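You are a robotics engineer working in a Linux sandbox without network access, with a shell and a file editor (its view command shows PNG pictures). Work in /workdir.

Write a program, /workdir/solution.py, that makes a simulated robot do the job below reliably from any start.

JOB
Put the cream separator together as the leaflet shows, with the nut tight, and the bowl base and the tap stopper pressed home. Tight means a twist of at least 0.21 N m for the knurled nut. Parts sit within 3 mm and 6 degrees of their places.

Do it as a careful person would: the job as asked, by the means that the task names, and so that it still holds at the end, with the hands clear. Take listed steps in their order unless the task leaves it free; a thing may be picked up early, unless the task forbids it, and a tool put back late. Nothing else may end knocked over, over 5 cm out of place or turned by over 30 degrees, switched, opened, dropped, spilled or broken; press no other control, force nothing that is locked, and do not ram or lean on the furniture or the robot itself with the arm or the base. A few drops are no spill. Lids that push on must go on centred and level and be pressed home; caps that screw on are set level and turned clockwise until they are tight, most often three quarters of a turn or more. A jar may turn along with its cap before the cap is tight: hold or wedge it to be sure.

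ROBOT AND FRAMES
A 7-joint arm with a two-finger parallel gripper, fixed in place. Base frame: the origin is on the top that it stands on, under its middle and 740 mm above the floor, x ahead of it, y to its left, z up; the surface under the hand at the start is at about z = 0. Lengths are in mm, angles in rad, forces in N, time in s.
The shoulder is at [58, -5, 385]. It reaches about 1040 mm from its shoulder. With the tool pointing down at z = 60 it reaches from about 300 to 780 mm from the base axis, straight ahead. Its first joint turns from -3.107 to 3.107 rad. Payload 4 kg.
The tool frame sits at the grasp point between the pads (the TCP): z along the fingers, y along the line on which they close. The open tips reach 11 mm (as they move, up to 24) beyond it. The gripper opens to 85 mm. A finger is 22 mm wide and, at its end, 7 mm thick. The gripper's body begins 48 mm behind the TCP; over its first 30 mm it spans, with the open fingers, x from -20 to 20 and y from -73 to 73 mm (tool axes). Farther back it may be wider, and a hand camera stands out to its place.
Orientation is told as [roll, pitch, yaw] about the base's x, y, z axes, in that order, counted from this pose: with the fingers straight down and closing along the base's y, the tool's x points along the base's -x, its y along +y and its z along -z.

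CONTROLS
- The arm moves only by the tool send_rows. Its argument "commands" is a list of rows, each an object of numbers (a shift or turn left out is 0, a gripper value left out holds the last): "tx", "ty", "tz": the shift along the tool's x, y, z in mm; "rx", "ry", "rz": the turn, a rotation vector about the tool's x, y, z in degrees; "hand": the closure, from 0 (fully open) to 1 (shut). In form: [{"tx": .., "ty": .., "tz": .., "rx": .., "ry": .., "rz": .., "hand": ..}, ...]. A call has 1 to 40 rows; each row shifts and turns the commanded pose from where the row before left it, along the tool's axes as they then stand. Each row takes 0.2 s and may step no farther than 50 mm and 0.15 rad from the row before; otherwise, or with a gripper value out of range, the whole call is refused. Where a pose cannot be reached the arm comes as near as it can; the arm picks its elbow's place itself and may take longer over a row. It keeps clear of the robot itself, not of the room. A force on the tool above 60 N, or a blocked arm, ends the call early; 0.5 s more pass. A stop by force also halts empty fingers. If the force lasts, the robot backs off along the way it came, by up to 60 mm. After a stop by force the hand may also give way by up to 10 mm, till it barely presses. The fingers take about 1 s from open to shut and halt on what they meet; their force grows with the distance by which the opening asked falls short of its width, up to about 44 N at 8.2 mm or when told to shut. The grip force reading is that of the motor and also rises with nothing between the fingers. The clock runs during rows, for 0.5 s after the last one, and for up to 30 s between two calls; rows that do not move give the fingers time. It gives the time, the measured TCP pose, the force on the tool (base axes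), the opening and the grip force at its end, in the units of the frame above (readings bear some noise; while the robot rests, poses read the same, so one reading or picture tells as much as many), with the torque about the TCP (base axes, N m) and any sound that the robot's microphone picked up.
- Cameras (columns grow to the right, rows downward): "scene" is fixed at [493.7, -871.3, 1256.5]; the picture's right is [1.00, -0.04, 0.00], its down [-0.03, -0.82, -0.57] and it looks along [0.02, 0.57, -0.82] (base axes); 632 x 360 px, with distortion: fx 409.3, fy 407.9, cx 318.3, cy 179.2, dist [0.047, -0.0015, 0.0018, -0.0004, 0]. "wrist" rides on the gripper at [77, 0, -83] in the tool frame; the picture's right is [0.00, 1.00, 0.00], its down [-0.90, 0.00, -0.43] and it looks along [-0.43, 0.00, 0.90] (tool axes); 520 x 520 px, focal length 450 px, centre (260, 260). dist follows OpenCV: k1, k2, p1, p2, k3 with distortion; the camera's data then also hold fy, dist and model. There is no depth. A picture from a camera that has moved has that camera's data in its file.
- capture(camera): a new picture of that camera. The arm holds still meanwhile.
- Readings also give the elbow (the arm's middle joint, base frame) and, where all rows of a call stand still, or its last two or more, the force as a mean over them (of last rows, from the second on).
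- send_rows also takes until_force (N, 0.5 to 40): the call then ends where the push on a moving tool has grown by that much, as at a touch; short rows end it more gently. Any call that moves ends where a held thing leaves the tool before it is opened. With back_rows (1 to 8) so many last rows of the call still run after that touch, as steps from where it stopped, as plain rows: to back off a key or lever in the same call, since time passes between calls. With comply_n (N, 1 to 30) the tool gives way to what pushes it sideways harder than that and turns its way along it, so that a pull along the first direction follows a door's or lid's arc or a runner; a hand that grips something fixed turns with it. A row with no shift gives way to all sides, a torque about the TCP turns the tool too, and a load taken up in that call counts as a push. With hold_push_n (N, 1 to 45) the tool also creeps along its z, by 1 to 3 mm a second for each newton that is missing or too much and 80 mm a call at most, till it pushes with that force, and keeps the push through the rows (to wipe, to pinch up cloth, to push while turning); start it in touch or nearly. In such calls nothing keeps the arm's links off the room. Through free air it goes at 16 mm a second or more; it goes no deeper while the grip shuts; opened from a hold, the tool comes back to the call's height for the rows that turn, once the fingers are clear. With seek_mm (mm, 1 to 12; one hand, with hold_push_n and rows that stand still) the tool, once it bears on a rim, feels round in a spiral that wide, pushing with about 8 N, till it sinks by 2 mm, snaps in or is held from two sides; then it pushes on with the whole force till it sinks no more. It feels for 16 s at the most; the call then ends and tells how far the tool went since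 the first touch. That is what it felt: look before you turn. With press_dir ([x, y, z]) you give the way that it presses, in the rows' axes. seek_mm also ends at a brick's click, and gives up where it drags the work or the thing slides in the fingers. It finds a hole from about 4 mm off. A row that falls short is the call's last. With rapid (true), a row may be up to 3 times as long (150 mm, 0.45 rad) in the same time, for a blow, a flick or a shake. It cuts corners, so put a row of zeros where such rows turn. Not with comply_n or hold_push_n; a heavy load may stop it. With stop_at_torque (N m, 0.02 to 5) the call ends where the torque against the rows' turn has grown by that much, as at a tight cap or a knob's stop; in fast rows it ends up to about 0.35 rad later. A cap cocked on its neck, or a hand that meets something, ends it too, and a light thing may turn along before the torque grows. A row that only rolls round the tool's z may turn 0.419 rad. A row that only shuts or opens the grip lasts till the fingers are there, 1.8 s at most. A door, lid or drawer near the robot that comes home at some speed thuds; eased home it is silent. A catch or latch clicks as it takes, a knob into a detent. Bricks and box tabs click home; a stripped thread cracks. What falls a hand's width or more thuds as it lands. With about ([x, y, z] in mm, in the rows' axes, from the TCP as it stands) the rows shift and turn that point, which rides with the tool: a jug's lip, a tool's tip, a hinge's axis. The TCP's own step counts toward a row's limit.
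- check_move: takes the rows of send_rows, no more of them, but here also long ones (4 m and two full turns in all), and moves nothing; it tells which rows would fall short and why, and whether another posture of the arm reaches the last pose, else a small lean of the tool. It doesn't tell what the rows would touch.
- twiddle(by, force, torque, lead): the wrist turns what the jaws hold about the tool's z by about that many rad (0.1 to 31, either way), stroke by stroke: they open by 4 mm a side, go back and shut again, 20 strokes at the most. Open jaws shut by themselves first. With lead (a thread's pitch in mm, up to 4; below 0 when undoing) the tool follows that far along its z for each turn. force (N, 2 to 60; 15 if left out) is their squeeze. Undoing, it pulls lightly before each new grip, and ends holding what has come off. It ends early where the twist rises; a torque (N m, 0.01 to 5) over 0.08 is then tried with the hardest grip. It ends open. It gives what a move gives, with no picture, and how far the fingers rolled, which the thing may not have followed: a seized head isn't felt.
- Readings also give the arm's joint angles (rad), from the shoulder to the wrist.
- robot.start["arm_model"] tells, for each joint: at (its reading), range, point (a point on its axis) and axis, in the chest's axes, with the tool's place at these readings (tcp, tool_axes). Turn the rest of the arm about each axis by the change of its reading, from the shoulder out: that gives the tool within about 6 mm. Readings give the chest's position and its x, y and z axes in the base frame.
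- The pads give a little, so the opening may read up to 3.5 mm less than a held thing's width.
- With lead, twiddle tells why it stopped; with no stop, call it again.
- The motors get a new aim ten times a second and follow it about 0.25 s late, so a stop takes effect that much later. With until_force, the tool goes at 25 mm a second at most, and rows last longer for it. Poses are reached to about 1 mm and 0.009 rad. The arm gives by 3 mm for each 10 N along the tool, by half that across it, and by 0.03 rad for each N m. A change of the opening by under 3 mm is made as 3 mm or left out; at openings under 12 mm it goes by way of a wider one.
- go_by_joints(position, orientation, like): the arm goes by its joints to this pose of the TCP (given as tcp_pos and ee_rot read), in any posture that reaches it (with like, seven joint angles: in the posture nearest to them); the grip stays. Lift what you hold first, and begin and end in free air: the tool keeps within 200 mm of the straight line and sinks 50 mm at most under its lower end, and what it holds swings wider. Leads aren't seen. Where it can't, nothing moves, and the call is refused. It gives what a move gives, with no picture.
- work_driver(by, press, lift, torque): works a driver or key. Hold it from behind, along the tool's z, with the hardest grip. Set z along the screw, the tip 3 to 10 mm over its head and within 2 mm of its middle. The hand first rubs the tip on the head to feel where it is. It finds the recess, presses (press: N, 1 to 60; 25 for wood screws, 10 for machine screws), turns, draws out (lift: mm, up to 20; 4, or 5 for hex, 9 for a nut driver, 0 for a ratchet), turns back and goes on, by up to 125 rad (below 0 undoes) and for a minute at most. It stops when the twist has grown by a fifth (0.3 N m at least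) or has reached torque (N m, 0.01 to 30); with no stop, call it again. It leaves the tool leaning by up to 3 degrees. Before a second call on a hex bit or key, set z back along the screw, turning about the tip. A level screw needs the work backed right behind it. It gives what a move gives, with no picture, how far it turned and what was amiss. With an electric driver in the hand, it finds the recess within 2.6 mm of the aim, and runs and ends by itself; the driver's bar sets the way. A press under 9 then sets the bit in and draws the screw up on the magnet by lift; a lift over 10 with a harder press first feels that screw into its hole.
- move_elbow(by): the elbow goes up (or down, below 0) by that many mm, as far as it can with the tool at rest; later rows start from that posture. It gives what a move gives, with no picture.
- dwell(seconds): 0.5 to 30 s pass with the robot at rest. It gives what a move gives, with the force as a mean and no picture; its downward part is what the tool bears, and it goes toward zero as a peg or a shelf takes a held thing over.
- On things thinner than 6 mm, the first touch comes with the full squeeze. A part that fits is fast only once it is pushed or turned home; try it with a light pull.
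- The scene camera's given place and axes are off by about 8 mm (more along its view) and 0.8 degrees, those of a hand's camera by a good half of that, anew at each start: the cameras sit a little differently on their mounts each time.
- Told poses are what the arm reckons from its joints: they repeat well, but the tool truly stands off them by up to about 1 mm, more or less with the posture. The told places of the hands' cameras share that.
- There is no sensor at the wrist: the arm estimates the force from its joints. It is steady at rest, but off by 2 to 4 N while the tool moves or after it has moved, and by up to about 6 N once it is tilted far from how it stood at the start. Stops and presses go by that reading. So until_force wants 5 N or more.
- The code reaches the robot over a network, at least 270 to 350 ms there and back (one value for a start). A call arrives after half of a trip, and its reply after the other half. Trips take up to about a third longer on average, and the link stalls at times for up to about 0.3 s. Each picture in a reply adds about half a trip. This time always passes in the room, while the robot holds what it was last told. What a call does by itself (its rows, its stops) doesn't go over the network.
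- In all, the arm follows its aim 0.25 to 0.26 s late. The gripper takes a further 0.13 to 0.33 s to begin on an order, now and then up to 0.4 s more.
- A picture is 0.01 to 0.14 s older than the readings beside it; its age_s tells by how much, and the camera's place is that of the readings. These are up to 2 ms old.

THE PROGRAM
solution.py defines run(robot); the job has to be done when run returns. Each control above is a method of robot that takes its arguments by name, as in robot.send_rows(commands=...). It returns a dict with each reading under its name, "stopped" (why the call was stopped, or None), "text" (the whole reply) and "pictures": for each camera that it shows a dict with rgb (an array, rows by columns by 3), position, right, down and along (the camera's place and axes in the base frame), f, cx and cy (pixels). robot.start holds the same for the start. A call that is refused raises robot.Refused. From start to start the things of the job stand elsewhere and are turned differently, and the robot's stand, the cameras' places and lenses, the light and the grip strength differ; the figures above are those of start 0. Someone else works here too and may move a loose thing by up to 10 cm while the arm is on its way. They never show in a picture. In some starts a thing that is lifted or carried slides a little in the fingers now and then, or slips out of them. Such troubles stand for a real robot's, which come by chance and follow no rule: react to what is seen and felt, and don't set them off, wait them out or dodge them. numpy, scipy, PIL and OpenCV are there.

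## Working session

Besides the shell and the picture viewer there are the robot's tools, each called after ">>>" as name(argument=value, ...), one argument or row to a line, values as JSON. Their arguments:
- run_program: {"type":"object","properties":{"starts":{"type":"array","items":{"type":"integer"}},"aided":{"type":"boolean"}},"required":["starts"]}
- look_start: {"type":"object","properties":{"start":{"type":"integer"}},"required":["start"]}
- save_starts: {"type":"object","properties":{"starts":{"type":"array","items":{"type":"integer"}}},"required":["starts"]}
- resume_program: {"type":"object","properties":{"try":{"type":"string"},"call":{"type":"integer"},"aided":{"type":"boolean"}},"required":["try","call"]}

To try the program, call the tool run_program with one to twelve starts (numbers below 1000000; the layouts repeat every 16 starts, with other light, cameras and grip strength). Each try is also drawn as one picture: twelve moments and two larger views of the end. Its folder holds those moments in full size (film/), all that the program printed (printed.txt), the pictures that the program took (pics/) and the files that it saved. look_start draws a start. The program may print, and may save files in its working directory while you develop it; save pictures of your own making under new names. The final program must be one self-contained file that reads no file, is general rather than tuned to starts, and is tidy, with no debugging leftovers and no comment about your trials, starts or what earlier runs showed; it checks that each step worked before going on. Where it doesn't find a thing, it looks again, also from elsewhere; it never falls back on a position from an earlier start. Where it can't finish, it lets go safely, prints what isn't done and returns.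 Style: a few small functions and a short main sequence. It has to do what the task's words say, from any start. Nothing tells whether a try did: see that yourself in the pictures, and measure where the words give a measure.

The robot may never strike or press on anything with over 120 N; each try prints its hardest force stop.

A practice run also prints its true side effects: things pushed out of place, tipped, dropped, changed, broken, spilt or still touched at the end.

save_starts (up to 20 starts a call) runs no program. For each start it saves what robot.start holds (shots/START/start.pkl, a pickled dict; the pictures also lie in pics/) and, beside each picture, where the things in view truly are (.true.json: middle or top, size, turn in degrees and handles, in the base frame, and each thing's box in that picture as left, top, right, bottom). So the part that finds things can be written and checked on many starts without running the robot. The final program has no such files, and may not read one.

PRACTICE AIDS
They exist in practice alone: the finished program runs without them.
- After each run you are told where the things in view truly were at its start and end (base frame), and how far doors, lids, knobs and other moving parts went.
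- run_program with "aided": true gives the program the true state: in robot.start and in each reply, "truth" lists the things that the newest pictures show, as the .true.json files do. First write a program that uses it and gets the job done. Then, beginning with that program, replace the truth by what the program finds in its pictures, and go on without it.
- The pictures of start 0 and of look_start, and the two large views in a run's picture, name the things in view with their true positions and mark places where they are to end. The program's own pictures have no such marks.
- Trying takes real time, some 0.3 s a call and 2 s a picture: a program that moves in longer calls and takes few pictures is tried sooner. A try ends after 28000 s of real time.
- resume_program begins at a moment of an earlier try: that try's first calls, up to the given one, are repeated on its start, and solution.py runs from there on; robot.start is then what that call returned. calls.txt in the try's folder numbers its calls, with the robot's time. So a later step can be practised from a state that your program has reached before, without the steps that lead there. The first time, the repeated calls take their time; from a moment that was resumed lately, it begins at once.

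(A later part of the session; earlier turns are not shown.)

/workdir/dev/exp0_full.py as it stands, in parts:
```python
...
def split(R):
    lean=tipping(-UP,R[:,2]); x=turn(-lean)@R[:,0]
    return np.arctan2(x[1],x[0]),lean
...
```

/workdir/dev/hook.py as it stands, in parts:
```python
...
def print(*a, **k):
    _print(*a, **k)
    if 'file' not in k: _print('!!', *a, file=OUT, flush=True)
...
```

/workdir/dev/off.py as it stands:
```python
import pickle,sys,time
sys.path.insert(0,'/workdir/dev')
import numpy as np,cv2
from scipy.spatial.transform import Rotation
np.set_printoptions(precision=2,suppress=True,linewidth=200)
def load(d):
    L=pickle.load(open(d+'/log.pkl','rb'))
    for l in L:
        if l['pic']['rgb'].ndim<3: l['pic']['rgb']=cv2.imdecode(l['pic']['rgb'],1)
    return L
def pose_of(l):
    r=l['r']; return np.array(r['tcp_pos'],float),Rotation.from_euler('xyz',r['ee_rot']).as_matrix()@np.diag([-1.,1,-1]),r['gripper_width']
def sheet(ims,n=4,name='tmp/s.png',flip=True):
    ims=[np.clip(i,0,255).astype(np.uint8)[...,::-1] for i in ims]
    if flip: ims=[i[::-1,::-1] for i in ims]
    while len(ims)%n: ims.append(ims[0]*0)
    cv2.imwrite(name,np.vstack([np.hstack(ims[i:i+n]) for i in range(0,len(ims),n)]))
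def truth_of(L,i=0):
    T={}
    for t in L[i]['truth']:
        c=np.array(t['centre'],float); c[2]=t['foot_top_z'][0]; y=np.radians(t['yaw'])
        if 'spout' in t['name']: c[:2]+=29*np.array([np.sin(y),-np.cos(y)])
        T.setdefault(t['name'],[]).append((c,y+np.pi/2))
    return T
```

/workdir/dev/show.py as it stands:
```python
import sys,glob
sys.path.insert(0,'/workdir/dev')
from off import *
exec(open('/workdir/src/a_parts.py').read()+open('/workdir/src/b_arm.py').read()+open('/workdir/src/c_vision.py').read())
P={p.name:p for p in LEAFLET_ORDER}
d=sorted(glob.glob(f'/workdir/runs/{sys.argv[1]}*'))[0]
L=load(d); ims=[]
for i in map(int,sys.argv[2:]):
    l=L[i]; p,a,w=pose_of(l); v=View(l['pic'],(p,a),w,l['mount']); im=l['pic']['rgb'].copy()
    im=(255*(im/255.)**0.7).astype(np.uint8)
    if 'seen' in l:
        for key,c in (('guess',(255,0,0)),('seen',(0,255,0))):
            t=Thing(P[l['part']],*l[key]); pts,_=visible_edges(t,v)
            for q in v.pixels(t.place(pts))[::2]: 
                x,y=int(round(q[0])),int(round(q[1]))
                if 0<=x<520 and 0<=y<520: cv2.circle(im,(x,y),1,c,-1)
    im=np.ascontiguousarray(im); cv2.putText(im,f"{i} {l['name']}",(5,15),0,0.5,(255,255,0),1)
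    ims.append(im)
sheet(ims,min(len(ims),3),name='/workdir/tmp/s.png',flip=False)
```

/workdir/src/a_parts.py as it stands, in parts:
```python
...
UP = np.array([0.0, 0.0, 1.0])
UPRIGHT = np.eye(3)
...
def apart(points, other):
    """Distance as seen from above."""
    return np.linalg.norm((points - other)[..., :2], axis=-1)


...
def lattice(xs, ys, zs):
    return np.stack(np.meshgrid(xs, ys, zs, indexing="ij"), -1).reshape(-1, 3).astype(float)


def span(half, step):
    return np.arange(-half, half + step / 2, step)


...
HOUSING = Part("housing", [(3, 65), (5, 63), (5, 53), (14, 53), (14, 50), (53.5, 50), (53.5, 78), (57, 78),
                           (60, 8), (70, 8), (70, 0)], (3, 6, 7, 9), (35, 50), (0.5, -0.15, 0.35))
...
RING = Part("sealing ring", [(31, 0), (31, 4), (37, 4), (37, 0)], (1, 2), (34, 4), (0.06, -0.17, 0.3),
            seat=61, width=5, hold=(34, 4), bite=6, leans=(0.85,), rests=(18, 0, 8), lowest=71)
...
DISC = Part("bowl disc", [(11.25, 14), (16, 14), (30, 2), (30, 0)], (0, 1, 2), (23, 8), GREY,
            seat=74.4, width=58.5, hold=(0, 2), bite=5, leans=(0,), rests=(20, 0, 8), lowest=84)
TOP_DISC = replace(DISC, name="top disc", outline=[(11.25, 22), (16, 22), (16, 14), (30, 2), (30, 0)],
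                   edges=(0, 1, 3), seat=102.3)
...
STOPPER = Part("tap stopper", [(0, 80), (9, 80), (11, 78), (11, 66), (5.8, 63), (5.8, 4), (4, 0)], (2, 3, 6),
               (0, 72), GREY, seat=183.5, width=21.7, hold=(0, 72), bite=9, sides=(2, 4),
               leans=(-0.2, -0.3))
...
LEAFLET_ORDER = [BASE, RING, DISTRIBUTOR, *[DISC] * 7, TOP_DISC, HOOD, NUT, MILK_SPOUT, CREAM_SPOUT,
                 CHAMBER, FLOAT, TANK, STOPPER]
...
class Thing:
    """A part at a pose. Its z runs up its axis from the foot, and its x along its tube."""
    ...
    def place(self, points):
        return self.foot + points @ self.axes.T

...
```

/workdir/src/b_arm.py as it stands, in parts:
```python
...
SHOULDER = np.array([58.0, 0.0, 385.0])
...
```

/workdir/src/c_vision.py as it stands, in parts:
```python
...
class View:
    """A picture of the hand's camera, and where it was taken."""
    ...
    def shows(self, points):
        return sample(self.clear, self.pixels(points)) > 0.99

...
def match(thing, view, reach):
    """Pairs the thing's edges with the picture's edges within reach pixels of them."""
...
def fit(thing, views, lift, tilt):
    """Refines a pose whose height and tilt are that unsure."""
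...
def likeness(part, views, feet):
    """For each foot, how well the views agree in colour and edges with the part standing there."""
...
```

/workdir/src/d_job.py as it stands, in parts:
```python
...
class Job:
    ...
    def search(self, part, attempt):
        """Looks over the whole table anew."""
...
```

```bash
cd /workdir; sed -n '/== cream spout/,$p' runs/036_start31/dev.txt | cut -c1-190 | grep -v "^loose" | head -52; echo; sed -n '/== milk tank/,$p' runs/036_start25/dev.txt | cut -c1-190 | grep -v "^loose" | head -36
```

```text
== cream spout #450 t=943.9 real=1928 cpu=86
  [103] #454 loose q=0.65/0.65 d=[0.2 0.2 0. ] turn=[-0. -0. -0.] at=[719.3 391.4  -0. ] err [-0.3 -0.7 -0.5] tilt 0 yaw 0.3
  picked cost=1.2 swing=-2.07 lean=-0.3 side=1 hold=45 w=5.0
  [104] #462 held q=0.50/0.50 d=[-0.7 -2.9  0. ] turn=[-0.  0.  0.] at=[512.4  42.8 174.3] err [-0.5 -1.7  0.8] tilt 0 yaw -0.7
    #465 send [7] p=[560.8, 21.5, 154.4] F=[-2.1, 1.1, -0.4] w=5.0   stopped in row 8: force 
  lowered ok swing=0.96 lean=-0.30 dz=-0.2 miss=[-0.4 -0.2]
  [106] #472 seated q=0.93/0.93 d=[ 0.1  0.1 -0.4] turn=[-0.1  0.   0.6] at=[512.2  45.6 105.1] err [-0.8 -0.7 -0.4] tilt 0 yaw -0.4
== float chamber #472 t=983.3 real=1968 cpu=87
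  [107] #475 loose q=0.85/0.85 d=[ 0.   0.1 -0. ] turn=[-0. -0. -0.] at=[382.7  64.1  -0. ] err [-0.3 -0.9 -0.5] tilt 0
  picked cost=0.1 swing=0.10 lean=0 side=-1 hold=37 w=4.0
  [108] #482 held q=0.47/0.56 d=[-1.2 -0.5  0. ] turn=[-0.  0.  0.] at=[511.4  45.2 174. ] err [-0.5 -0.8 -0.5] tilt 0
    #484 send [7] p=[498.1, 98.9, 185.7] F=[-0.4, 1.1, 1.8] w=4.0   stopped in row 4: force 
  lowered ok swing=0.07 lean=-0.00 dz=-0.0 miss=[ 0.2 -0.1]
  [110] #491 seated q=0.81/0.82 d=[ 0.6  0.5 -0.1] turn=[0.1 0.3 0. ] at=[512.6  46.  142.8] err [-0.3 -0.  -0.7] tilt 0
== float #491 t=1016.1 real=2006 cpu=88
  [111] #495 loose q=0.84/0.84 d=[ 0.2 -0.3 -0. ] turn=[-0. -0.  0.] at=[900.1 214.   -0. ] err [-0.9 -1.  -0.5] tilt 0
  picked cost=2.3 swing=0.04 lean=0.6 side=1 hold=23 w=13.9
  [112] #503 held q=0.80/0.82 d=[ 0.6 -1.  -0. ] turn=[0. 0. 0.] at=[511.9  45.4 198.5] err [-1.1 -0.6 -0. ] tilt 0
    #505 send [7] p=[503.5, 49.0, 191.9] F=[0.6, 1.6, 1.2] w=13.9   stopped in row 6: force 
  lowered ok swing=-0.34 lean=0.60 dz=0.1 miss=[0.2 0.1]
  [114] #512 seated q=0.67/0.67 d=[-0.5  0.7  0.3] turn=[-0.2  0.3 -0. ] at=[511.9  46.7 153.3] err [-1.  -0.3 -0.2] tilt 0
== milk tank #512 t=1053.5 real=2042 cpu=89
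  [115] #516 loose q=0.89/0.89 d=[-0.1  0.6  0.1] turn=[ 0. -0.  0.] at=[ 244.5 -109.     0.1] err [-0.5 -0.  -0.4] tilt 0
  picked cost=0.4 swing=0.56 lean=-0.15 side=1 hold=73 w=4.3
  [116] #524 held q=0.23/0.80 d=[-4.9 -2.5  1.3] turn=[ 1.2 -0.  -0. ] at=[506.8  45.2 200.5] err [-1.1 -0.4  0. ] tilt 1
    #526 send [7] p=[520.2, -30.9, 247.4] F=[0.1, 0.5, -0.9] w=4.3   stopped in row 4: force 
  lowered ok swing=0.09 lean=-0.15 dz=0.9 miss=[-0.2 -0.4]
  [118] #533 seated q=0.94/0.94 d=[-0.3 -0.7  0.3] turn=[ 0.1 -0.2  0. ] at=[512.   44.8 173.3] err [-0.1 -0.2 -0.2] tilt 0
== tap stopper #533 t=1086.8 real=2078 cpu=91
  [120] #540 lying q=0.71/0.71 d=[0.5 9.6 0.1] turn=[-0.6 -0.4  2.8] at=[ 168.6 -281.3    6.3] err [ 0.4  0.3 -0. ] tilt 86
  [121] #543 loose q=0.72/0.72 d=[-0.2  0.  -0. ] turn=[0.3 0.1 0.1] at=[ 168.5 -281.3    5.9] err [ 0.3  0.3 -0.2] tilt 86
  picked cost=2.0 swing=-0.12 lean=-0.2 side=1 hold=72 w=21.4
  [122] #551 held q=0.77/0.78 d=[-0.2 -0.2  0.1] turn=[-0.6  0.3  0.1] at=[560.4 158.  270.1] err [-0.1 -0.2  0.9] tilt 85
    #554 send [7] p=[587.6, 220.0, 168.0] F=[3.0, 1.4, 1.8] w=21.4   stopped in row 14: force 
  lowered FAILED swing=-2.37 lean=-0.21 dz=140.1 miss=[ 0.5 -0.5]
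  [123] #556 held q=0.71/0.76 d=[0.6 0.5 0.1] turn=[-0.4  0.2  0. ] at=[560.6 156.8 269.6] err [-0.5 -0.6  0.6] tilt 84
    #559 send [7] p=[587.7, 219.8, 165.4] F=[1.8, 1.1, 0.0] w=21.4   stopped in row 14: force 
  lowered FAILED swing=-2.37 lean=-0.22 dz=137.6 miss=[ 1.2 -0.1]
  [124] #561 held q=0.69/0.74 d=[-0.2 -0.7  0.1] turn=[-0.3  0.2 -0.1] at=[559.3 156.6 270.4] err [-0.6 -1.   0.4] tilt 84
    #564 send [7] p=[589.6, 222.5, 28.0] F=[-0.3, 2.3, 1.9] w=21.4   stopped in row 28: force 
  lowered ok swing=-2.38 lean=-0.24 dz=0.3 miss=[0.8 2.4]
  [126] #572 lying q=0.65/0.66 d=[2.6 2.9 0. ] turn=[-0.4  0.2  0.1] at=[562.8 160.8   5.9] err [-0.4 -0.6 -0.3] tilt 86
  [127] #575 loose q=0.71/0.71 d=[-0.2 -0.  -0. ] turn=[-0.1  0.  -0. ] at=[562.5 160.8   6. ] err [-0.7 -0.6 -0.2] tilt 86
  picked cost=2.0 swing=0.86 lean=-0.3 side=1 hold=72 w=21.4
  [128] #582 held q=0.70/0.71 d=[ 0.1 -0.7 -0. ] turn=[-0.5 -0.1 -0. ] at=[513.   44.6 266.6] err [-0.4 -1.2 -0.4] tilt 1
    #584 send [7] p=[509.6, 30.0, 279.9] F=[1.5, 2.7, 2.1] w=21.4   stopped in row 8: force 
  lowered FAILED swing=1.35 lean=1.21 dz=17.0 miss=[-0.   1.2]
  [129] #586 held q=0.68/0.69 d=[-0.2  0.  -0. ] turn=[-0.6  0.1  0. ] at=[511.1  44.6 267.4] err [-0.7 -0.8 -0.6] tilt 0
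    #588 send [7] p=[509.9, 29.0, 279.9] F=[2.4, 2.2, 2.9] w=21.4   stopped in row 8: force 
  lowered FAILED swing=1.35 lean=1.22 dz=17.2 miss=[-0.2 -0.2]
  [130] #590 held q=0.69/0.69 d=[0.  0.5 0. ] turn=[-0.9  0.1 -0. ] at=[511.4  44.2 266.5] err [-0.6 -0.2 -0.5] tilt 0
    #592 send [7] p=[511.9, 28.6, 279.4] F=[2.8, 2.1, 2.4] w=21.4   stopped in row 8: force 

== milk tank #519 t=1065.2 real=1864 cpu=56
  [110] #523 loose q=0.85/0.85 d=[-0.1  0.3 -0.1] turn=[-0. -0. -0.] at=[ 228.9 -143.5   -0.3] err [-0.1  0.5 -0.8] tilt 0
  picked cost=0.2 swing=-1.41 lean=0 side=-1 hold=73 w=4.8
    #529 send [] p=[324.7, -139.2, 265.2] F=[0.9, -1.3, -2.2] w=0.0 thud  stopped in row 4: the held thing left the tool +5.1s
!! milk tank: it slipped out of the fingers
  [112] #538 seated NONE q=0.18/0.23 d=[-6.8 -1.3 -5.1] turn=[ 1.3 -3.7 -0. ] at=[510.4  46.7 167.3] err [279.1 170.9 166.7] tilt 0
  [114] #543 seated NONE q=0.25/0.25 d=[-5.3  3.1 -6.3] turn=[-1.6 -2.4 -0. ] at=[510.3  47.4 166. ] err [279.8 173.4 165.5] tilt 0
  [123] #565 loose q=0.82/0.82 d=[-0.2  0.4 -0.1] turn=[ 0. -0.  0.] at=[ 228.5 -124.3   -0.2] err [-0.5  0.7 -0.7] tilt 0
  picked cost=0.6 swing=1.40 lean=0 side=1 hold=73 w=4.8
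  [124] #573 held q=0.54/0.83 d=[ 1.5 -0.6 -0.7] turn=[-0.5 -0.1  0. ] at=[513.9  45.6 197.6] err [-0.2 -0.1 -0.9] tilt 0
    #576 send [7] p=[510.7, -31.0, 246.0] F=[0.2, -0.7, -2.0] w=4.8   stopped in row 4: force 
  lowered ok swing=0.05 lean=-0.00 dz=0.3 miss=[0.4 0.6]
  [126] #583 seated q=0.95/0.95 d=[1.  0.7 0.1] turn=[ 0.1 -0.1 -0. ] at=[513.6  47.2 172.3] err [-0.4  0.1 -1.2] tilt 0
== tap stopper #583 t=1181.9 real=1977 cpu=65
  [128] #591 lying q=0.28/0.71 d=[ 0.9 10.6  0. ] turn=[ 0.   0.  -3.6] at=[ 177.  -357.7    5.3] err [-0.6  0.1 -0.5] tilt 86
  [129] #594 loose q=0.66/0.66 d=[-0.1 -0.5 -0. ] turn=[-0.  -0.   0.1] at=[ 177.1 -358.2    5.3] err [-0.6 -0.4 -0.5] tilt 86
  picked cost=26.9 swing=-0.28 lean=0 side=1 hold=72 w=21.6
  [130] #602 held q=0.80/0.85 d=[0.1 0.6 0.1] turn=[-0.6  0.3  0.7] at=[575.2 114.4 270.8] err [-0.2 -0.3 -0.5] tilt 85
    #605 send [7] p=[610.6, 175.4, 163.5] F=[1.7, -1.4, 0.4] w=21.6   stopped in row 15: force 
  lowered FAILED swing=-2.39 lean=-0.01 dz=137.5 miss=[ 0.9 -0.3]
  [131] #607 held q=0.82/0.84 d=[-0.6 -0.7 -0. ] turn=[-0.   0.  -0.1] at=[575.2 112.9 269.9] err [ 0.3 -0.1  0. ] tilt 85
    #610 send [7] p=[610.6, 176.4, 162.5] F=[0.7, -2.0, -0.4] w=21.6   stopped in row 14: force 
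  lowered FAILED swing=-2.39 lean=-0.00 dz=136.5 miss=[-0.  -0.1]
  [132] #612 held q=0.83/0.83 d=[-0.4  0.2 -0. ] turn=[-0.1  0.   0.1] at=[574.7 112.8 269. ] err [-0.3 -0.2  0.2] tilt 85
    #615 send [7] p=[613.5, 176.2, 163.7] F=[1.1, -1.7, 0.8] w=21.6   stopped in row 14: force 
  lowered FAILED swing=-2.39 lean=-0.01 dz=137.6 miss=[0.8 0. ]
  [133] #617 held q=0.82/0.82 d=[0.  0.3 0. ] turn=[-0.1  0.1 -0.2] at=[577.6 113.6 268.9] err [-0.3 -0.4  0.1] tilt 85
    #620 send [7] p=[612.0, 178.4, 163.4] F=[0.6, -1.1, -0.4] w=21.6   stopped in row 14: force 
  lowered FAILED swing=-2.39 lean=-0.01 dz=137.4 miss=[0.4 0.8]
  [134] #622 held q=0.80/0.82 d=[0.3 0.3 0. ] turn=[-0.1  0.1 -0. ] at=[576.  115.5 269.5] err [ 0.2  0.4 -0.1] tilt 84
    #625 send [7] p=[609.0, 176.3, 163.7] F=[1.6, -2.0, -0.5] w=21.6   stopped in row 14: force 
  lowered FAILED swing=-2.38 lean=-0.01 dz=137.7 miss=[ 0.6 -0.6]
  [135] #627 held q=0.78/0.81 d=[ 0.1 -0.5 -0. ] turn=[ 0.1 -0.1 -0. ] at=[574.8 112.8 268.8] err [-0.3 -0.1  0.2] tilt 84
    #629 send [7] p=[609.8, 175.7, 162.6] F=[-0.6, -0.8, 1.2] w=21.6   stopped in row 14: force 
  lowered FAILED swing=-2.39 lean=-0.01 dz=136.5 miss=[0.7 0.9]
  [136] #631 held q=0.73/0.82 d=[ 0.1 -0.  -0.1] turn=[ 0.2 -0.1 -0. ] at=[573.2 111.8 269.5] err [ 0.5 -0.3 -0.1] tilt 84
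```

```bash
cd /workdir; cut -c1-600 runs/036_start28/dev.txt | grep "^loose"; sed -n '/== milk distri/,$p' runs/036_start28/dev.txt | cut -c1-190 | grep -v "^loose" | head -36; grep -B3 -A3 '!!' runs/036_start22/dev.txt runs/036_start26/dev.txt -h | cut -c1-190| grep -v "^loose"
```

```text
loose 19/19 k tank[ 247 -156    0]  spout[581 220   0]  spout[806 308   0] hamber[382  12   0] l base[710 -57   0] l hood[759  82   0] ibutor[558 -57   0] l disc[ 385 -233   20] l disc[ 494 -237   20] l disc[ 552 -184   20] l disc[ 328 -286   20] l disc[ 443 -181   20] l disc[ 379 -342   20] p disc[ 501 -128   20] l disc[ 437 -290   20] float[875 180   0] ed nut[597   8   0] topper[ 278 -449    5] g ring[ 318 -391   18]
loose 17/17 k tank[ 247 -156    0]  spout[581 220   0]  spout[807 308   0] hamber[382  12   0] l hood[759  82   0] ibutor[ 600 -111    0] l disc[ 494 -237   20] l disc[ 385 -234   20] l disc[ 443 -181   20] l disc[ 501 -128   20] l disc[ 379 -342   20] l disc[ 437 -290   20] l disc[ 552 -185   20] p disc[ 329 -284    8] float[875 180   0] ed nut[597   8   0] topper[ 280 -451    5]
== milk distributor #90 t=188.6 real=255 cpu=24
  [28] #93 loose q=0.87/0.87 d=[-0.4  0.1  0. ] turn=[-0. -0. -0.] at=[557.5 -56.8   0. ] err [-0.5  0.2 -0.5] tilt 0
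!! milk distributor: the fingers missed it
  [30] #105 seated NONE q=0.35/0.40 d=[ 0.7  5.1 -3.6] turn=[-4.7 -1.2  0. ] at=[514.6  46.7  62.9] err [-86.  160.   62.3] tilt 0
  [32] #110 seated NONE q=0.35/0.42 d=[-1.8  0.6 -5. ] turn=[-1.1 -3.4  0. ] at=[514.2  45.6  61.4] err [-87.4 157.1  60.9] tilt 0
  [41] #131 loose q=0.86/0.86 d=[0.2 0.3 0. ] turn=[-0. -0.  0.] at=[ 600.  -110.8    0. ] err [ 0.   0.2 -0.5] tilt 0
  picked cost=0.6 swing=0.16 lean=0 side=1 hold=55 w=20.9
  [42] #138 held q=0.65/0.68 d=[0.2 0.1 0. ] turn=[-0.  0.  0.] at=[512.   46.4 167. ] err [ 0.1 -0.6  0.5] tilt 0
    #140 send [7] p=[513.0, 45.9, 124.5] F=[-0.6, -1.3, -0.1] w=20.9   stopped in row 11: force 
  lowered ok swing=-0.15 lean=-0.00 dz=-0.6 miss=[0.7 0. ]
  [44] #148 seated q=0.68/0.68 d=[0.9 0.4 0.1] turn=[-0.   0.4 -0. ] at=[513.2  46.5  66.5] err [ 0.4 -0.5 -0. ] tilt 0
== bowl disc #148 t=314.0 real=384 cpu=43
  [45] #151 loose q=0.46/0.46 d=[-2.6  0.1  0. ] turn=[-0.  0. -0.] at=[ 498.  -128.1   20. ] err [55.  52.9  0. ] tilt 0
  picked cost=22.4 swing=0.24 lean=0 side=1 hold=2 w=58.0
  [46] #158 held q=0.26/0.34 d=[0. 0. 0.] turn=[0. 0. 0.] at=[512.7  46.3 174.3] err [-39.3 230.3 154.3] tilt 0
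    #160 send [7] p=[513.3, 45.2, 128.5] F=[0.0, 0.1, 1.0] w=58.0   stopped in row 8: force 
  lowered FAILED swing=-0.14 lean=-0.00 dz=36.6 miss=[ 0.6 -0.9]
  [47] #162 held q=0.25/0.47 d=[2.4 0.6 7.9] turn=[ 0.4  1.7 -0. ] at=[514.9  46.2 181.9] err [-36.9 230.2 161.9] tilt 0
    #164 send [7] p=[509.8, 46.5, 97.0] F=[-0.6, 0.0, 0.6] w=58.0   stopped in row 11: force 
  lowered ok swing=-0.14 lean=0.03 dz=13.1 miss=[-0.3  1. ]
  [49] #172 seated q=0.55/0.56 d=[0.5 0.2 0.4] turn=[ 0.2  0.5 -0. ] at=[513.3  46.3  74.7] err [-38.7 230.3  54.7] tilt 0
== bowl disc #172 t=360.2 real=448 cpu=45
  [50] #175 loose q=0.90/0.90 d=[0.1 0.5 0. ] turn=[-0.  0. -0.] at=[ 552. -184.   20.] err [ 0. -0.  0.] tilt 0
  picked cost=12.1 swing=0.31 lean=0 side=1 hold=2 w=58.0
  [51] #182 held q=0.58/0.77 d=[-0.3  0.7  0.2] turn=[ 0.1  0.7 -0. ] at=[511.9  46.7 175.6] err [ 0.  -0.3 -0.4] tilt 0
    #184 send [7] p=[513.0, 45.5, 101.4] F=[-0.5, -0.8, 0.3] w=58.0   stopped in row 11: force 
  lowered ok swing=0.11 lean=0.02 dz=7.7 miss=[0.4 0.2]
  [53] #192 seated q=0.68/0.69 d=[ 0.5 -0.   8.2] turn=[ 0.   0.2 -0. ] at=[513.2  46.1  86.5] err [0.3 0.1 0.5] tilt 0
  [54] #195 loose q=0.62/0.62 d=[ 0.1 -0.   0. ] turn=[ 0.  0. -0.] at=[513.3  46.   86.5] err [0.3 0.  0.5] tilt 0
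  picked cost=12.6 swing=-0.15 lean=0 side=1 hold=2 w=59.9
  [55] #202 held q=0.61/0.79 d=[-0.3  0.3 -0.8] turn=[ 0.3  0.4 -0. ] at=[512.3  46.3 175.1] err [-0.6  0.2  0.1] tilt 1
    #204 send [7] p=[512.5, 45.7, 102.8] F=[-0.2, -1.0, 0.9] w=59.9   stopped in row 11: force 
  lowered ok swing=0.12 lean=0.01 dz=7.5 miss=[-0.4 -0.1]
  [57] #212 seated q=0.65/0.66 d=[0.3 0.4 8.3] turn=[ 0.2  0.4 -0. ] at=[513.   46.5  86.6] err [ 0.1 -0.5  0.6] tilt 0
  [58] #215 loose q=0.63/0.63 d=[0. 0. 0.] turn=[ 0.  0. -0.] at=[513.1  46.5  86.6] err [ 0.1 -0.5  0.6] tilt 0
  picked cost=12.7 swing=-0.41 lean=0 side=1 hold=2 w=59.9
  [68] #306 seated q=0.82/0.83 d=[0.3 0.1 0.6] turn=[ 0.1  0.  -0. ] at=[512.9  47.4  65.6] err [-0.1  1.3  0.6] tilt 0
== knurled nut #306 t=568.3 real=832 cpu=39
  [69] #309 loose q=0.84/0.84 d=[-0.6  0.  -0. ] turn=[-0. -0. -0.] at=[576.  -30.2   0. ] 
!! knurled nut: the fingers missed it
  [71] #321 seated NONE q=0.12/0.19 d=[ 2.9 -1.2 -3.2] turn=[4.8 0.  0. ] at=[515.5  46.9 139.7] 
  [73] #326 seated NONE q=0.15/0.18 d=[ 0.4 -2.4 -4.4] turn=[ 2.5 -4.1  0. ] at=[513.8  45.2 138.6] 
--
housing [512.6  46.    0.1] front -45 mount [ 1.6 -1.1  1.8 -5.3  3.8  4.8]
== bowl base #43 t=78.3 real=140 cpu=17
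  [20] #46 loose NONE q=0.00/0.00 d=[0. 0. 0.] turn=[0. 0. 0.] at=[705.3 -20.8   0. ] 
!! bowl base: it is not where it was
  [22] #55 seated NONE q=0.07/0.10 d=[11.4 14.1 -3.6] turn=[-2.1  3.3  0. ] at=[518.8  56.8  50.7] 
  [24] #60 seated NONE q=0.09/0.10 d=[ -4.1 -16.4   3.7] turn=[4.7 0.3 0. ] at=[508.   36.9  58.1] 
--
== bowl disc #145 t=287.0 real=369 cpu=36
  [45] #148 loose q=0.88/0.88 d=[ 0.1 -0.2  0. ] turn=[-0.  0.  0.] at=[ 539.  -194.1   20. ] err [ 0.  -0.1  0. ] tilt 0
    #152 send [] p=[538.5, -193.6, 58.8] F=[1.9, -0.3, -1.5] w=47.2   stopped in row 4: the held thing left the tool +1.4s
!! bowl disc: it slipped out of the fingers
  [47] #161 seated NONE q=0.37/0.39 d=[-0.1 -0.5 -3.2] turn=[ 2.6 -0.6 -0. ] at=[512.6  45.5  71.3] err [-26.5 240.2  51.3] tilt 0
  [49] #166 seated NONE q=0.36/0.37 d=[-0.6 -0.4 -4.1] turn=[-0.6 -1.9  0. ] at=[512.1  45.6  70.4] err [-27.2 240.6  50.4] tilt 0
```

```bash
cd /workdir; python3 - <<'P'
import re,glob,collections,numpy as np
S=collections.defaultdict(list)
for f in glob.glob('runs/03[56]*/dev.txt'):
    part=None
    for l in open(f):
        if l.startswith('=='): part=l[3:].split(' #')[0]
        m=re.match(r'  \[\d+\] #\d+ (\w+)( NONE)? q=([\d.]+)/([\d.]+) d=\[(.*?)\]',l)
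        if m:
            e=re.search(r'err \[(.*?)\]',l); e=np.linalg.norm(np.array(e[1].split(),float)) if e else None
            good = (e<3.5) if e is not None else None
            S[m[1],part,good].append(float(m[4]))
for k in sorted(S,key=str): 
    v=np.array(S[k]); print(k,len(v),v.min(),np.percentile(v,10).round(2),np.median(v).round(2),v.max())
P
```

```text
('held', 'bowl base', None) 16 0.6 0.65 0.71 0.81
('held', 'bowl disc', np.False_) 19 0.3 0.35 0.38 0.48
('held', 'bowl disc', np.True_) 132 0.3 0.36 0.76 0.85
('held', 'bowl hood', np.True_) 13 0.62 0.68 0.75 0.83
('held', 'cream spout', np.True_) 12 0.5 0.53 0.7 0.85
('held', 'float chamber', np.True_) 12 0.5 0.5 0.54 0.56
('held', 'float', np.True_) 12 0.66 0.7 0.8 0.82
('held', 'knurled nut', None) 13 0.56 0.58 0.67 0.74
('held', 'milk distributor', np.True_) 18 0.5 0.56 0.64 0.68
('held', 'milk spout', np.False_) 1 0.48 0.48 0.48 0.48
('held', 'milk spout', np.True_) 13 0.48 0.61 0.76 0.86
('held', 'milk tank', np.True_) 14 0.73 0.76 0.81 0.89
('held', 'sealing ring', np.False_) 1 0.8 0.8 0.8 0.8
('held', 'sealing ring', np.True_) 15 0.72 0.72 0.8 0.83
('held', 'tap stopper', None) 9 0.56 0.6 0.67 0.81
('held', 'tap stopper', np.True_) 114 0.64 0.66 0.72 0.86
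('held', 'top disc', np.True_) 13 0.59 0.65 0.68 0.75
('loose', 'bowl base', None) 17 0.0 0.72 0.74 0.9
('loose', 'bowl disc', None) 4 0.51 0.51 0.55 0.61
('loose', 'bowl disc', np.False_) 1 0.46 0.46 0.46 0.46
('loose', 'bowl disc', np.True_) 106 0.52 0.79 0.86 0.92
('loose', 'bowl hood', np.True_) 14 0.72 0.76 0.8 0.84
('loose', 'cream spout', np.True_) 14 0.65 0.69 0.78 0.95
('loose', 'float chamber', np.True_) 12 0.84 0.85 0.86 0.88
('loose', 'float', np.True_) 12 0.82 0.84 0.86 0.88
('loose', 'knurled nut', None) 14 0.82 0.84 0.88 0.88
('loose', 'milk distributor', np.True_) 16 0.85 0.86 0.86 0.88
('loose', 'milk spout', np.True_) 14 0.7 0.72 0.87 0.96
('loose', 'milk tank', np.True_) 15 0.82 0.83 0.89 0.93
('loose', 'sealing ring', np.True_) 18 0.53 0.7 0.76 0.84
('loose', 'tap stopper', None) 6 0.55 0.57 0.65 0.78
('loose', 'tap stopper', np.False_) 1 0.23 0.23 0.23 0.23
('loose', 'tap stopper', np.True_) 21 0.56 0.61 0.7 0.76
('loose', 'top disc', np.True_) 13 0.85 0.88 0.9 0.93
('lying', 'tap stopper', None) 10 0.19 0.27 0.54 0.66
('lying', 'tap stopper', np.False_) 1 0.32 0.32 0.32 0.32
('lying', 'tap stopper', np.True_) 21 0.55 0.61 0.67 0.72
('seated', 'bowl base', None) 18 0.1 0.56 0.86 0.93
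('seated', 'bowl disc', None) 8 0.67 0.67 0.68 0.69
('seated', 'bowl disc', np.False_) 3 0.37 0.37 0.39 0.56
('seated', 'bowl disc', np.True_) 109 0.63 0.67 0.7 0.77
('seated', 'bowl hood', np.False_) 2 0.25 0.25 0.26 0.26
('seated', 'bowl hood', np.True_) 13 0.78 0.79 0.82 0.85
('seated', 'cream spout', np.False_) 16 0.22 0.24 0.27 0.29
('seated', 'cream spout', np.True_) 12 0.92 0.93 0.95 0.96
('seated', 'float chamber', np.True_) 12 0.77 0.78 0.81 0.85
('seated', 'float', np.True_) 12 0.6 0.6 0.66 0.72
('seated', 'knurled nut', None) 36 0.18 0.72 0.77 0.84
('seated', 'milk distributor', np.False_) 2 0.4 0.4 0.41 0.42
('seated', 'milk distributor', np.True_) 15 0.64 0.65 0.68 0.71
('seated', 'milk spout', np.True_) 14 0.72 0.75 0.8 0.87
('seated', 'milk tank', np.False_) 4 0.18 0.19 0.22 0.25
('seated', 'milk tank', np.True_) 13 0.92 0.92 0.94 0.96
('seated', 'sealing ring', np.False_) 10 0.38 0.38 0.39 0.4
('seated', 'sealing ring', np.True_) 16 0.61 0.66 0.71 0.81
('seated', 'tap stopper', None) 12 0.13 0.13 0.14 0.54
('seated', 'tap stopper', np.False_) 26 0.12 0.12 0.13 0.17
('seated', 'tap stopper', np.True_) 7 0.49 0.54 0.67 0.73
('seated', 'top disc', np.True_) 13 0.7 0.74 0.78 0.83
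```

```bash
cd /workdir; cat > tmp/d.py <<'P'
import sys,glob
sys.path.insert(0,'/workdir/dev')
from off import *
exec(''.join(open('/workdir/src/'+f).read() for f in ('a_parts.py','b_arm.py','c_vision.py','d_job.py')))
def V(l):
    p,a,w=pose_of(l); return View(l['pic'],(p,a),w,l['mount'])
L=load('runs/036_start28')
views=[V(l) for l in L[33:41]]
print([l['name'] for l in L[32:42]])
f=np.array([[328,-286,20.],[329,-284,8],[501,-128,20],[379,-342,20]])
for v in views:
    print(v.shows(f+UP*14), likeness(DISC,[v],f))
print(likeness(DISC,views,f))
for x in f:
    print(x,[ (r.found,r.due) for r in (fit(Thing(p,x,UPRIGHT),views,0.1,1e-4) for p in (DISC,TOP_DISC))])
sheet([l['pic']['rgb'] for l in L[33:36]],3,flip=False)
P
python3 tmp/d.py
```

```text
['look_twice milk distributor', 'look_down_on milk distributor', 'look_down_on milk distributor', 'look_down_on milk distributor', 'look_down_on milk distributor', 'look_down_on milk distributor', 'look_down_on milk distributor', 'look_down_on milk distributor', 'look_down_on milk distributor', 'sight milk distributor']
[False False False False] [0. 0. 0. 0.]
[ True  True False  True] [0.58 0.54 0.   0.59]
[ True  True  True False] [0.   0.07 0.59 0.  ]
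[False False False False] [0. 0. 0. 0.]
[False False False False] [0. 0. 0. 0.]
[False False False False] [0. 0. 0. 0.]
[False False False False] [0. 0. 0. 0.]
[False False False False] [0. 0. 0. 0.]
[0.33 0.34 0.59 0.59]
[ 328. -286.   20.] [(np.int64(228), 255), (np.int64(193), 259)]
[ 329. -284.    8.] [(np.int64(105), 258), (np.int64(128), 255)]
[ 501. -128.   20.] [(np.int64(184), 187), (np.int64(177), 180)]
[ 379. -342.   20.] [(np.int64(204), 221), (np.int64(169), 212)]
```

View /workdir/tmp/s.png

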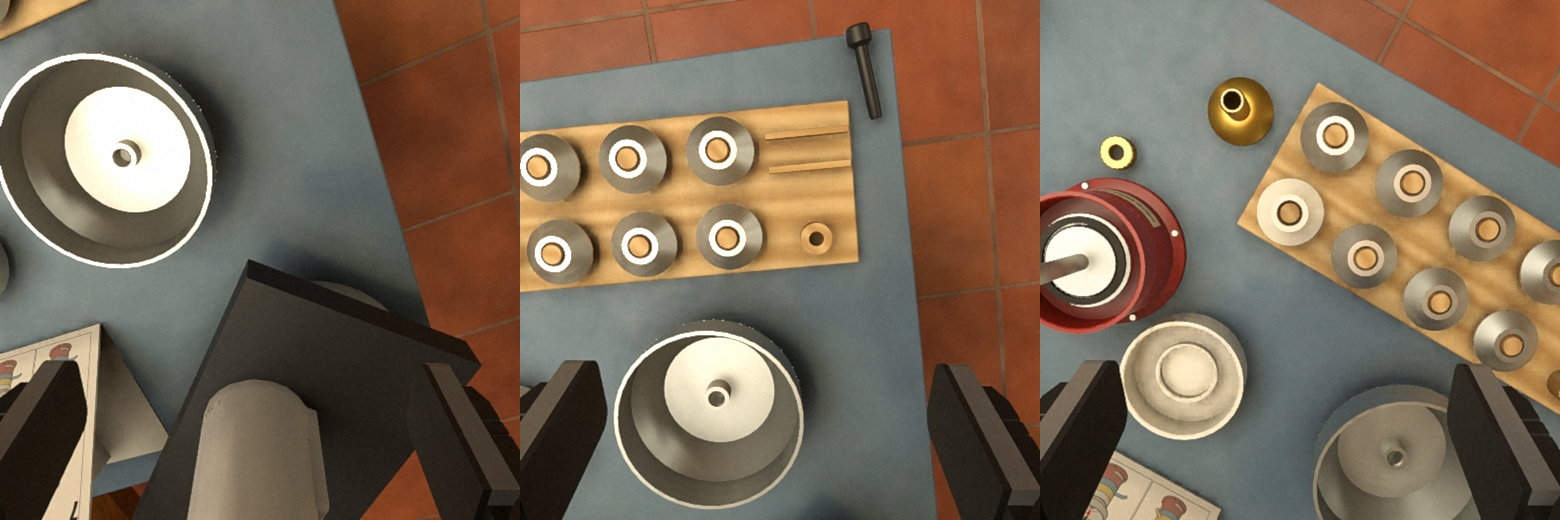

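```bash
cd /workdir; cat > dev/surveys.py <<'P'
import sys,glob
sys.path.insert(0,'/workdir/dev')
from off import *
exec(''.join(open('/workdir/src/'+f).read() for f in ('a_parts.py','b_arm.py','c_vision.py','d_job.py')))
def V(l,m=None):
    p,a,w=pose_of(l); return View(l['pic'],(p,a),w,l['mount'] if m is None else m)
def surveys(d,most=3):
    """yields (index, views, todo, housing, truth)"""
    L=load(d); S=pickle.load(open(d+'/states.pkl','rb'))
    st={k:pickle.loads(v) for k,v in S.items()}
    b,mount,_=st[min(st)]; h=b['housing']; housing=Thing(HOUSING,h[2],h[3])
    P={p.name:p for p in LEAFLET_ORDER}
    i=12; n=0
    while i+8<=len(L) and n<most:
        if all(l['name'].startswith('look_down_on') for l in L[i:i+8]):
            ks=[k for k in st if k<=L[i]['call']] or [min(st)]
            todo=[P[x[1]] for x in st[max(ks)][2]]
            T={}
            for l in L[i:i+8]:
                for t in l['truth'] or []: T[t['name'],tuple(np.round(t['centre'],-1))]=t
            yield i,[V(l,mount) for l in L[i:i+8]],todo,housing,list(T.values())
            i+=8; n+=1
        else: i+=1
def true_foot(t):
    c=np.array(t['centre'],float); y=np.radians(t['yaw'])
    if 'spout' in t['name']: c[:2]+=29*np.array([np.sin(y),-np.cos(y)])
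    return c
P
cat > tmp/e.py <<'P'
exec(open('/workdir/dev/surveys.py').read())
import collections
R=collections.defaultdict(list)
for d in sorted(glob.glob('runs/03[56]*')):
    for i,views,todo,housing,T in surveys(d,2):
        feet = housing.place(lattice(np.arange(-270, 320, 2.5), span(620, 2.5), [0])) * [1, 1, 0]
        feet = feet[(apart(feet, SHOULDER) > 160) & (apart(feet, housing.foot) > 75)]
        kinds = [DISC if part is TOP_DISC else part for part in todo]
        for part in sorted(dict.fromkeys(kinds), key=lambda part: -part.radius * (part is not RING)):
            if part is STOPPER: continue
            f=feet; s=likeness(part,views,f+UP*part.rests[0]); out=[]
            for k in range(kinds.count(part)+2):
                j=s.argmax()
                if s[j]<0.15: break
                r=fit(Thing(part,f[j]+UP*part.rests[0],UPRIGHT),views,0.1,1e-4)
                tr=[t for t in T if t['name'][-4:]==part.name[-4:] and (part is DISC or t['name']==part.name)]
                ok=any(apart(true_foot(t),r.thing.foot)<5 for t in tr) if tr else (k==0 or None)
                R[part.name,bool(ok)].append((s[j],r.quality,d[5:],i)); out.append((r.thing.foot,ok))
                free=apart(f,r.thing.foot)>part.radius+5; f,s=f[free],s[free]
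            for x,ok in out:
                if ok: feet=feet[apart(feet,x)>part.radius+5]
for k in sorted(R):
    v=R[k]; s=np.array([x[0] for x in v]); q=np.array([x[1] for x in v])
    print(k,len(v),'like',np.sort(s)[:3] if k[1] else np.sort(s)[-3:],'qual',np.sort(q)[:3] if k[1] else np.sort(q)[-3:], v[q.argmin() if k[1] else q.argmax()][2:])
P
time python3 tmp/e.py
```

```text
('bowl base', False) 38 like [0.28 0.28 0.31] qual [0.31 0.34 0.4 ] ('036_start23', 12)
('bowl base', True) 19 like [0.58 0.58 0.58] qual [0.94 0.95 0.95] ('036_start19', 12)
('bowl disc', False) 50 like [0.53 0.54 0.55] qual [0.89 0.89 0.89] ('036_start24', 52)
('bowl disc', True) 176 like [0.31 0.36 0.42] qual [0.56 0.56 0.59] ('035_start13', 12)
('bowl hood', False) 46 like [0.24 0.26 0.26] qual [0.29 0.3  0.32] ('036_start26', 25)
('bowl hood', True) 23 like [0.47 0.48 0.49] qual [0.83 0.83 0.85] ('035_start2', 12)
('cream spout', False) 20 like [0.17 0.18 0.19] qual [0.16 0.17 0.17] ('036_start31', 20)
('cream spout', True) 25 like [0.46 0.59 0.6 ] qual [0.9  0.91 0.92] ('035_start2', 12)
('float', False) 44 like [0.29 0.29 0.31] qual [0.35 0.36 0.38] ('035_start1', 41)
('float', True) 24 like [0.48 0.51 0.52] qual [0.78 0.79 0.81] ('036_start26', 12)
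('float chamber', False) 36 like [0.24 0.25 0.3 ] qual [0.27 0.28 0.28] ('035_start2', 12)
('float chamber', True) 25 like [0.58 0.58 0.59] qual [0.73 0.76 0.77] ('036_start19', 12)
('knurled nut', False) 48 like [0.57 0.59 0.59] qual [0.87 0.88 0.88] ('036_start22', 74)
('knurled nut', True) 24 like [0.6  0.61 0.62] qual [0.77 0.79 0.81] ('035_start2', 12)
('milk distributor', True) 21 like [0.6  0.6  0.61] qual [0.69 0.73 0.76] ('035_start13', 12)
('milk spout', False) 4 like [0.17 0.2  0.22] qual [0.17 0.18 0.23] ('035_start2', 12)
('milk spout', True) 24 like [0.3  0.41 0.44] qual [0.65 0.88 0.88] ('036_start19', 29)
('milk tank', False) 31 like [0.2  0.21 0.21] qual [0.17 0.17 0.18] ('036_start19', 12)
('milk tank', True) 26 like [0.53 0.56 0.57] qual [0.63 0.77 0.79] ('036_start19', 29)
('sealing ring', False) 40 like [0.28 0.29 0.31] qual [0.29 0.29 0.31] ('036_start27', 12)
('sealing ring', True) 20 like [0.49 0.5  0.51] qual [0.82 0.83 0.85] ('036_start19', 12)
real	3m5.891s
user	3m8.070s
sys	0m4.298s
```

```bash
cd /workdir; python3 dev/show.py 036_start24 60 61 81
```

```text
(no output)
```

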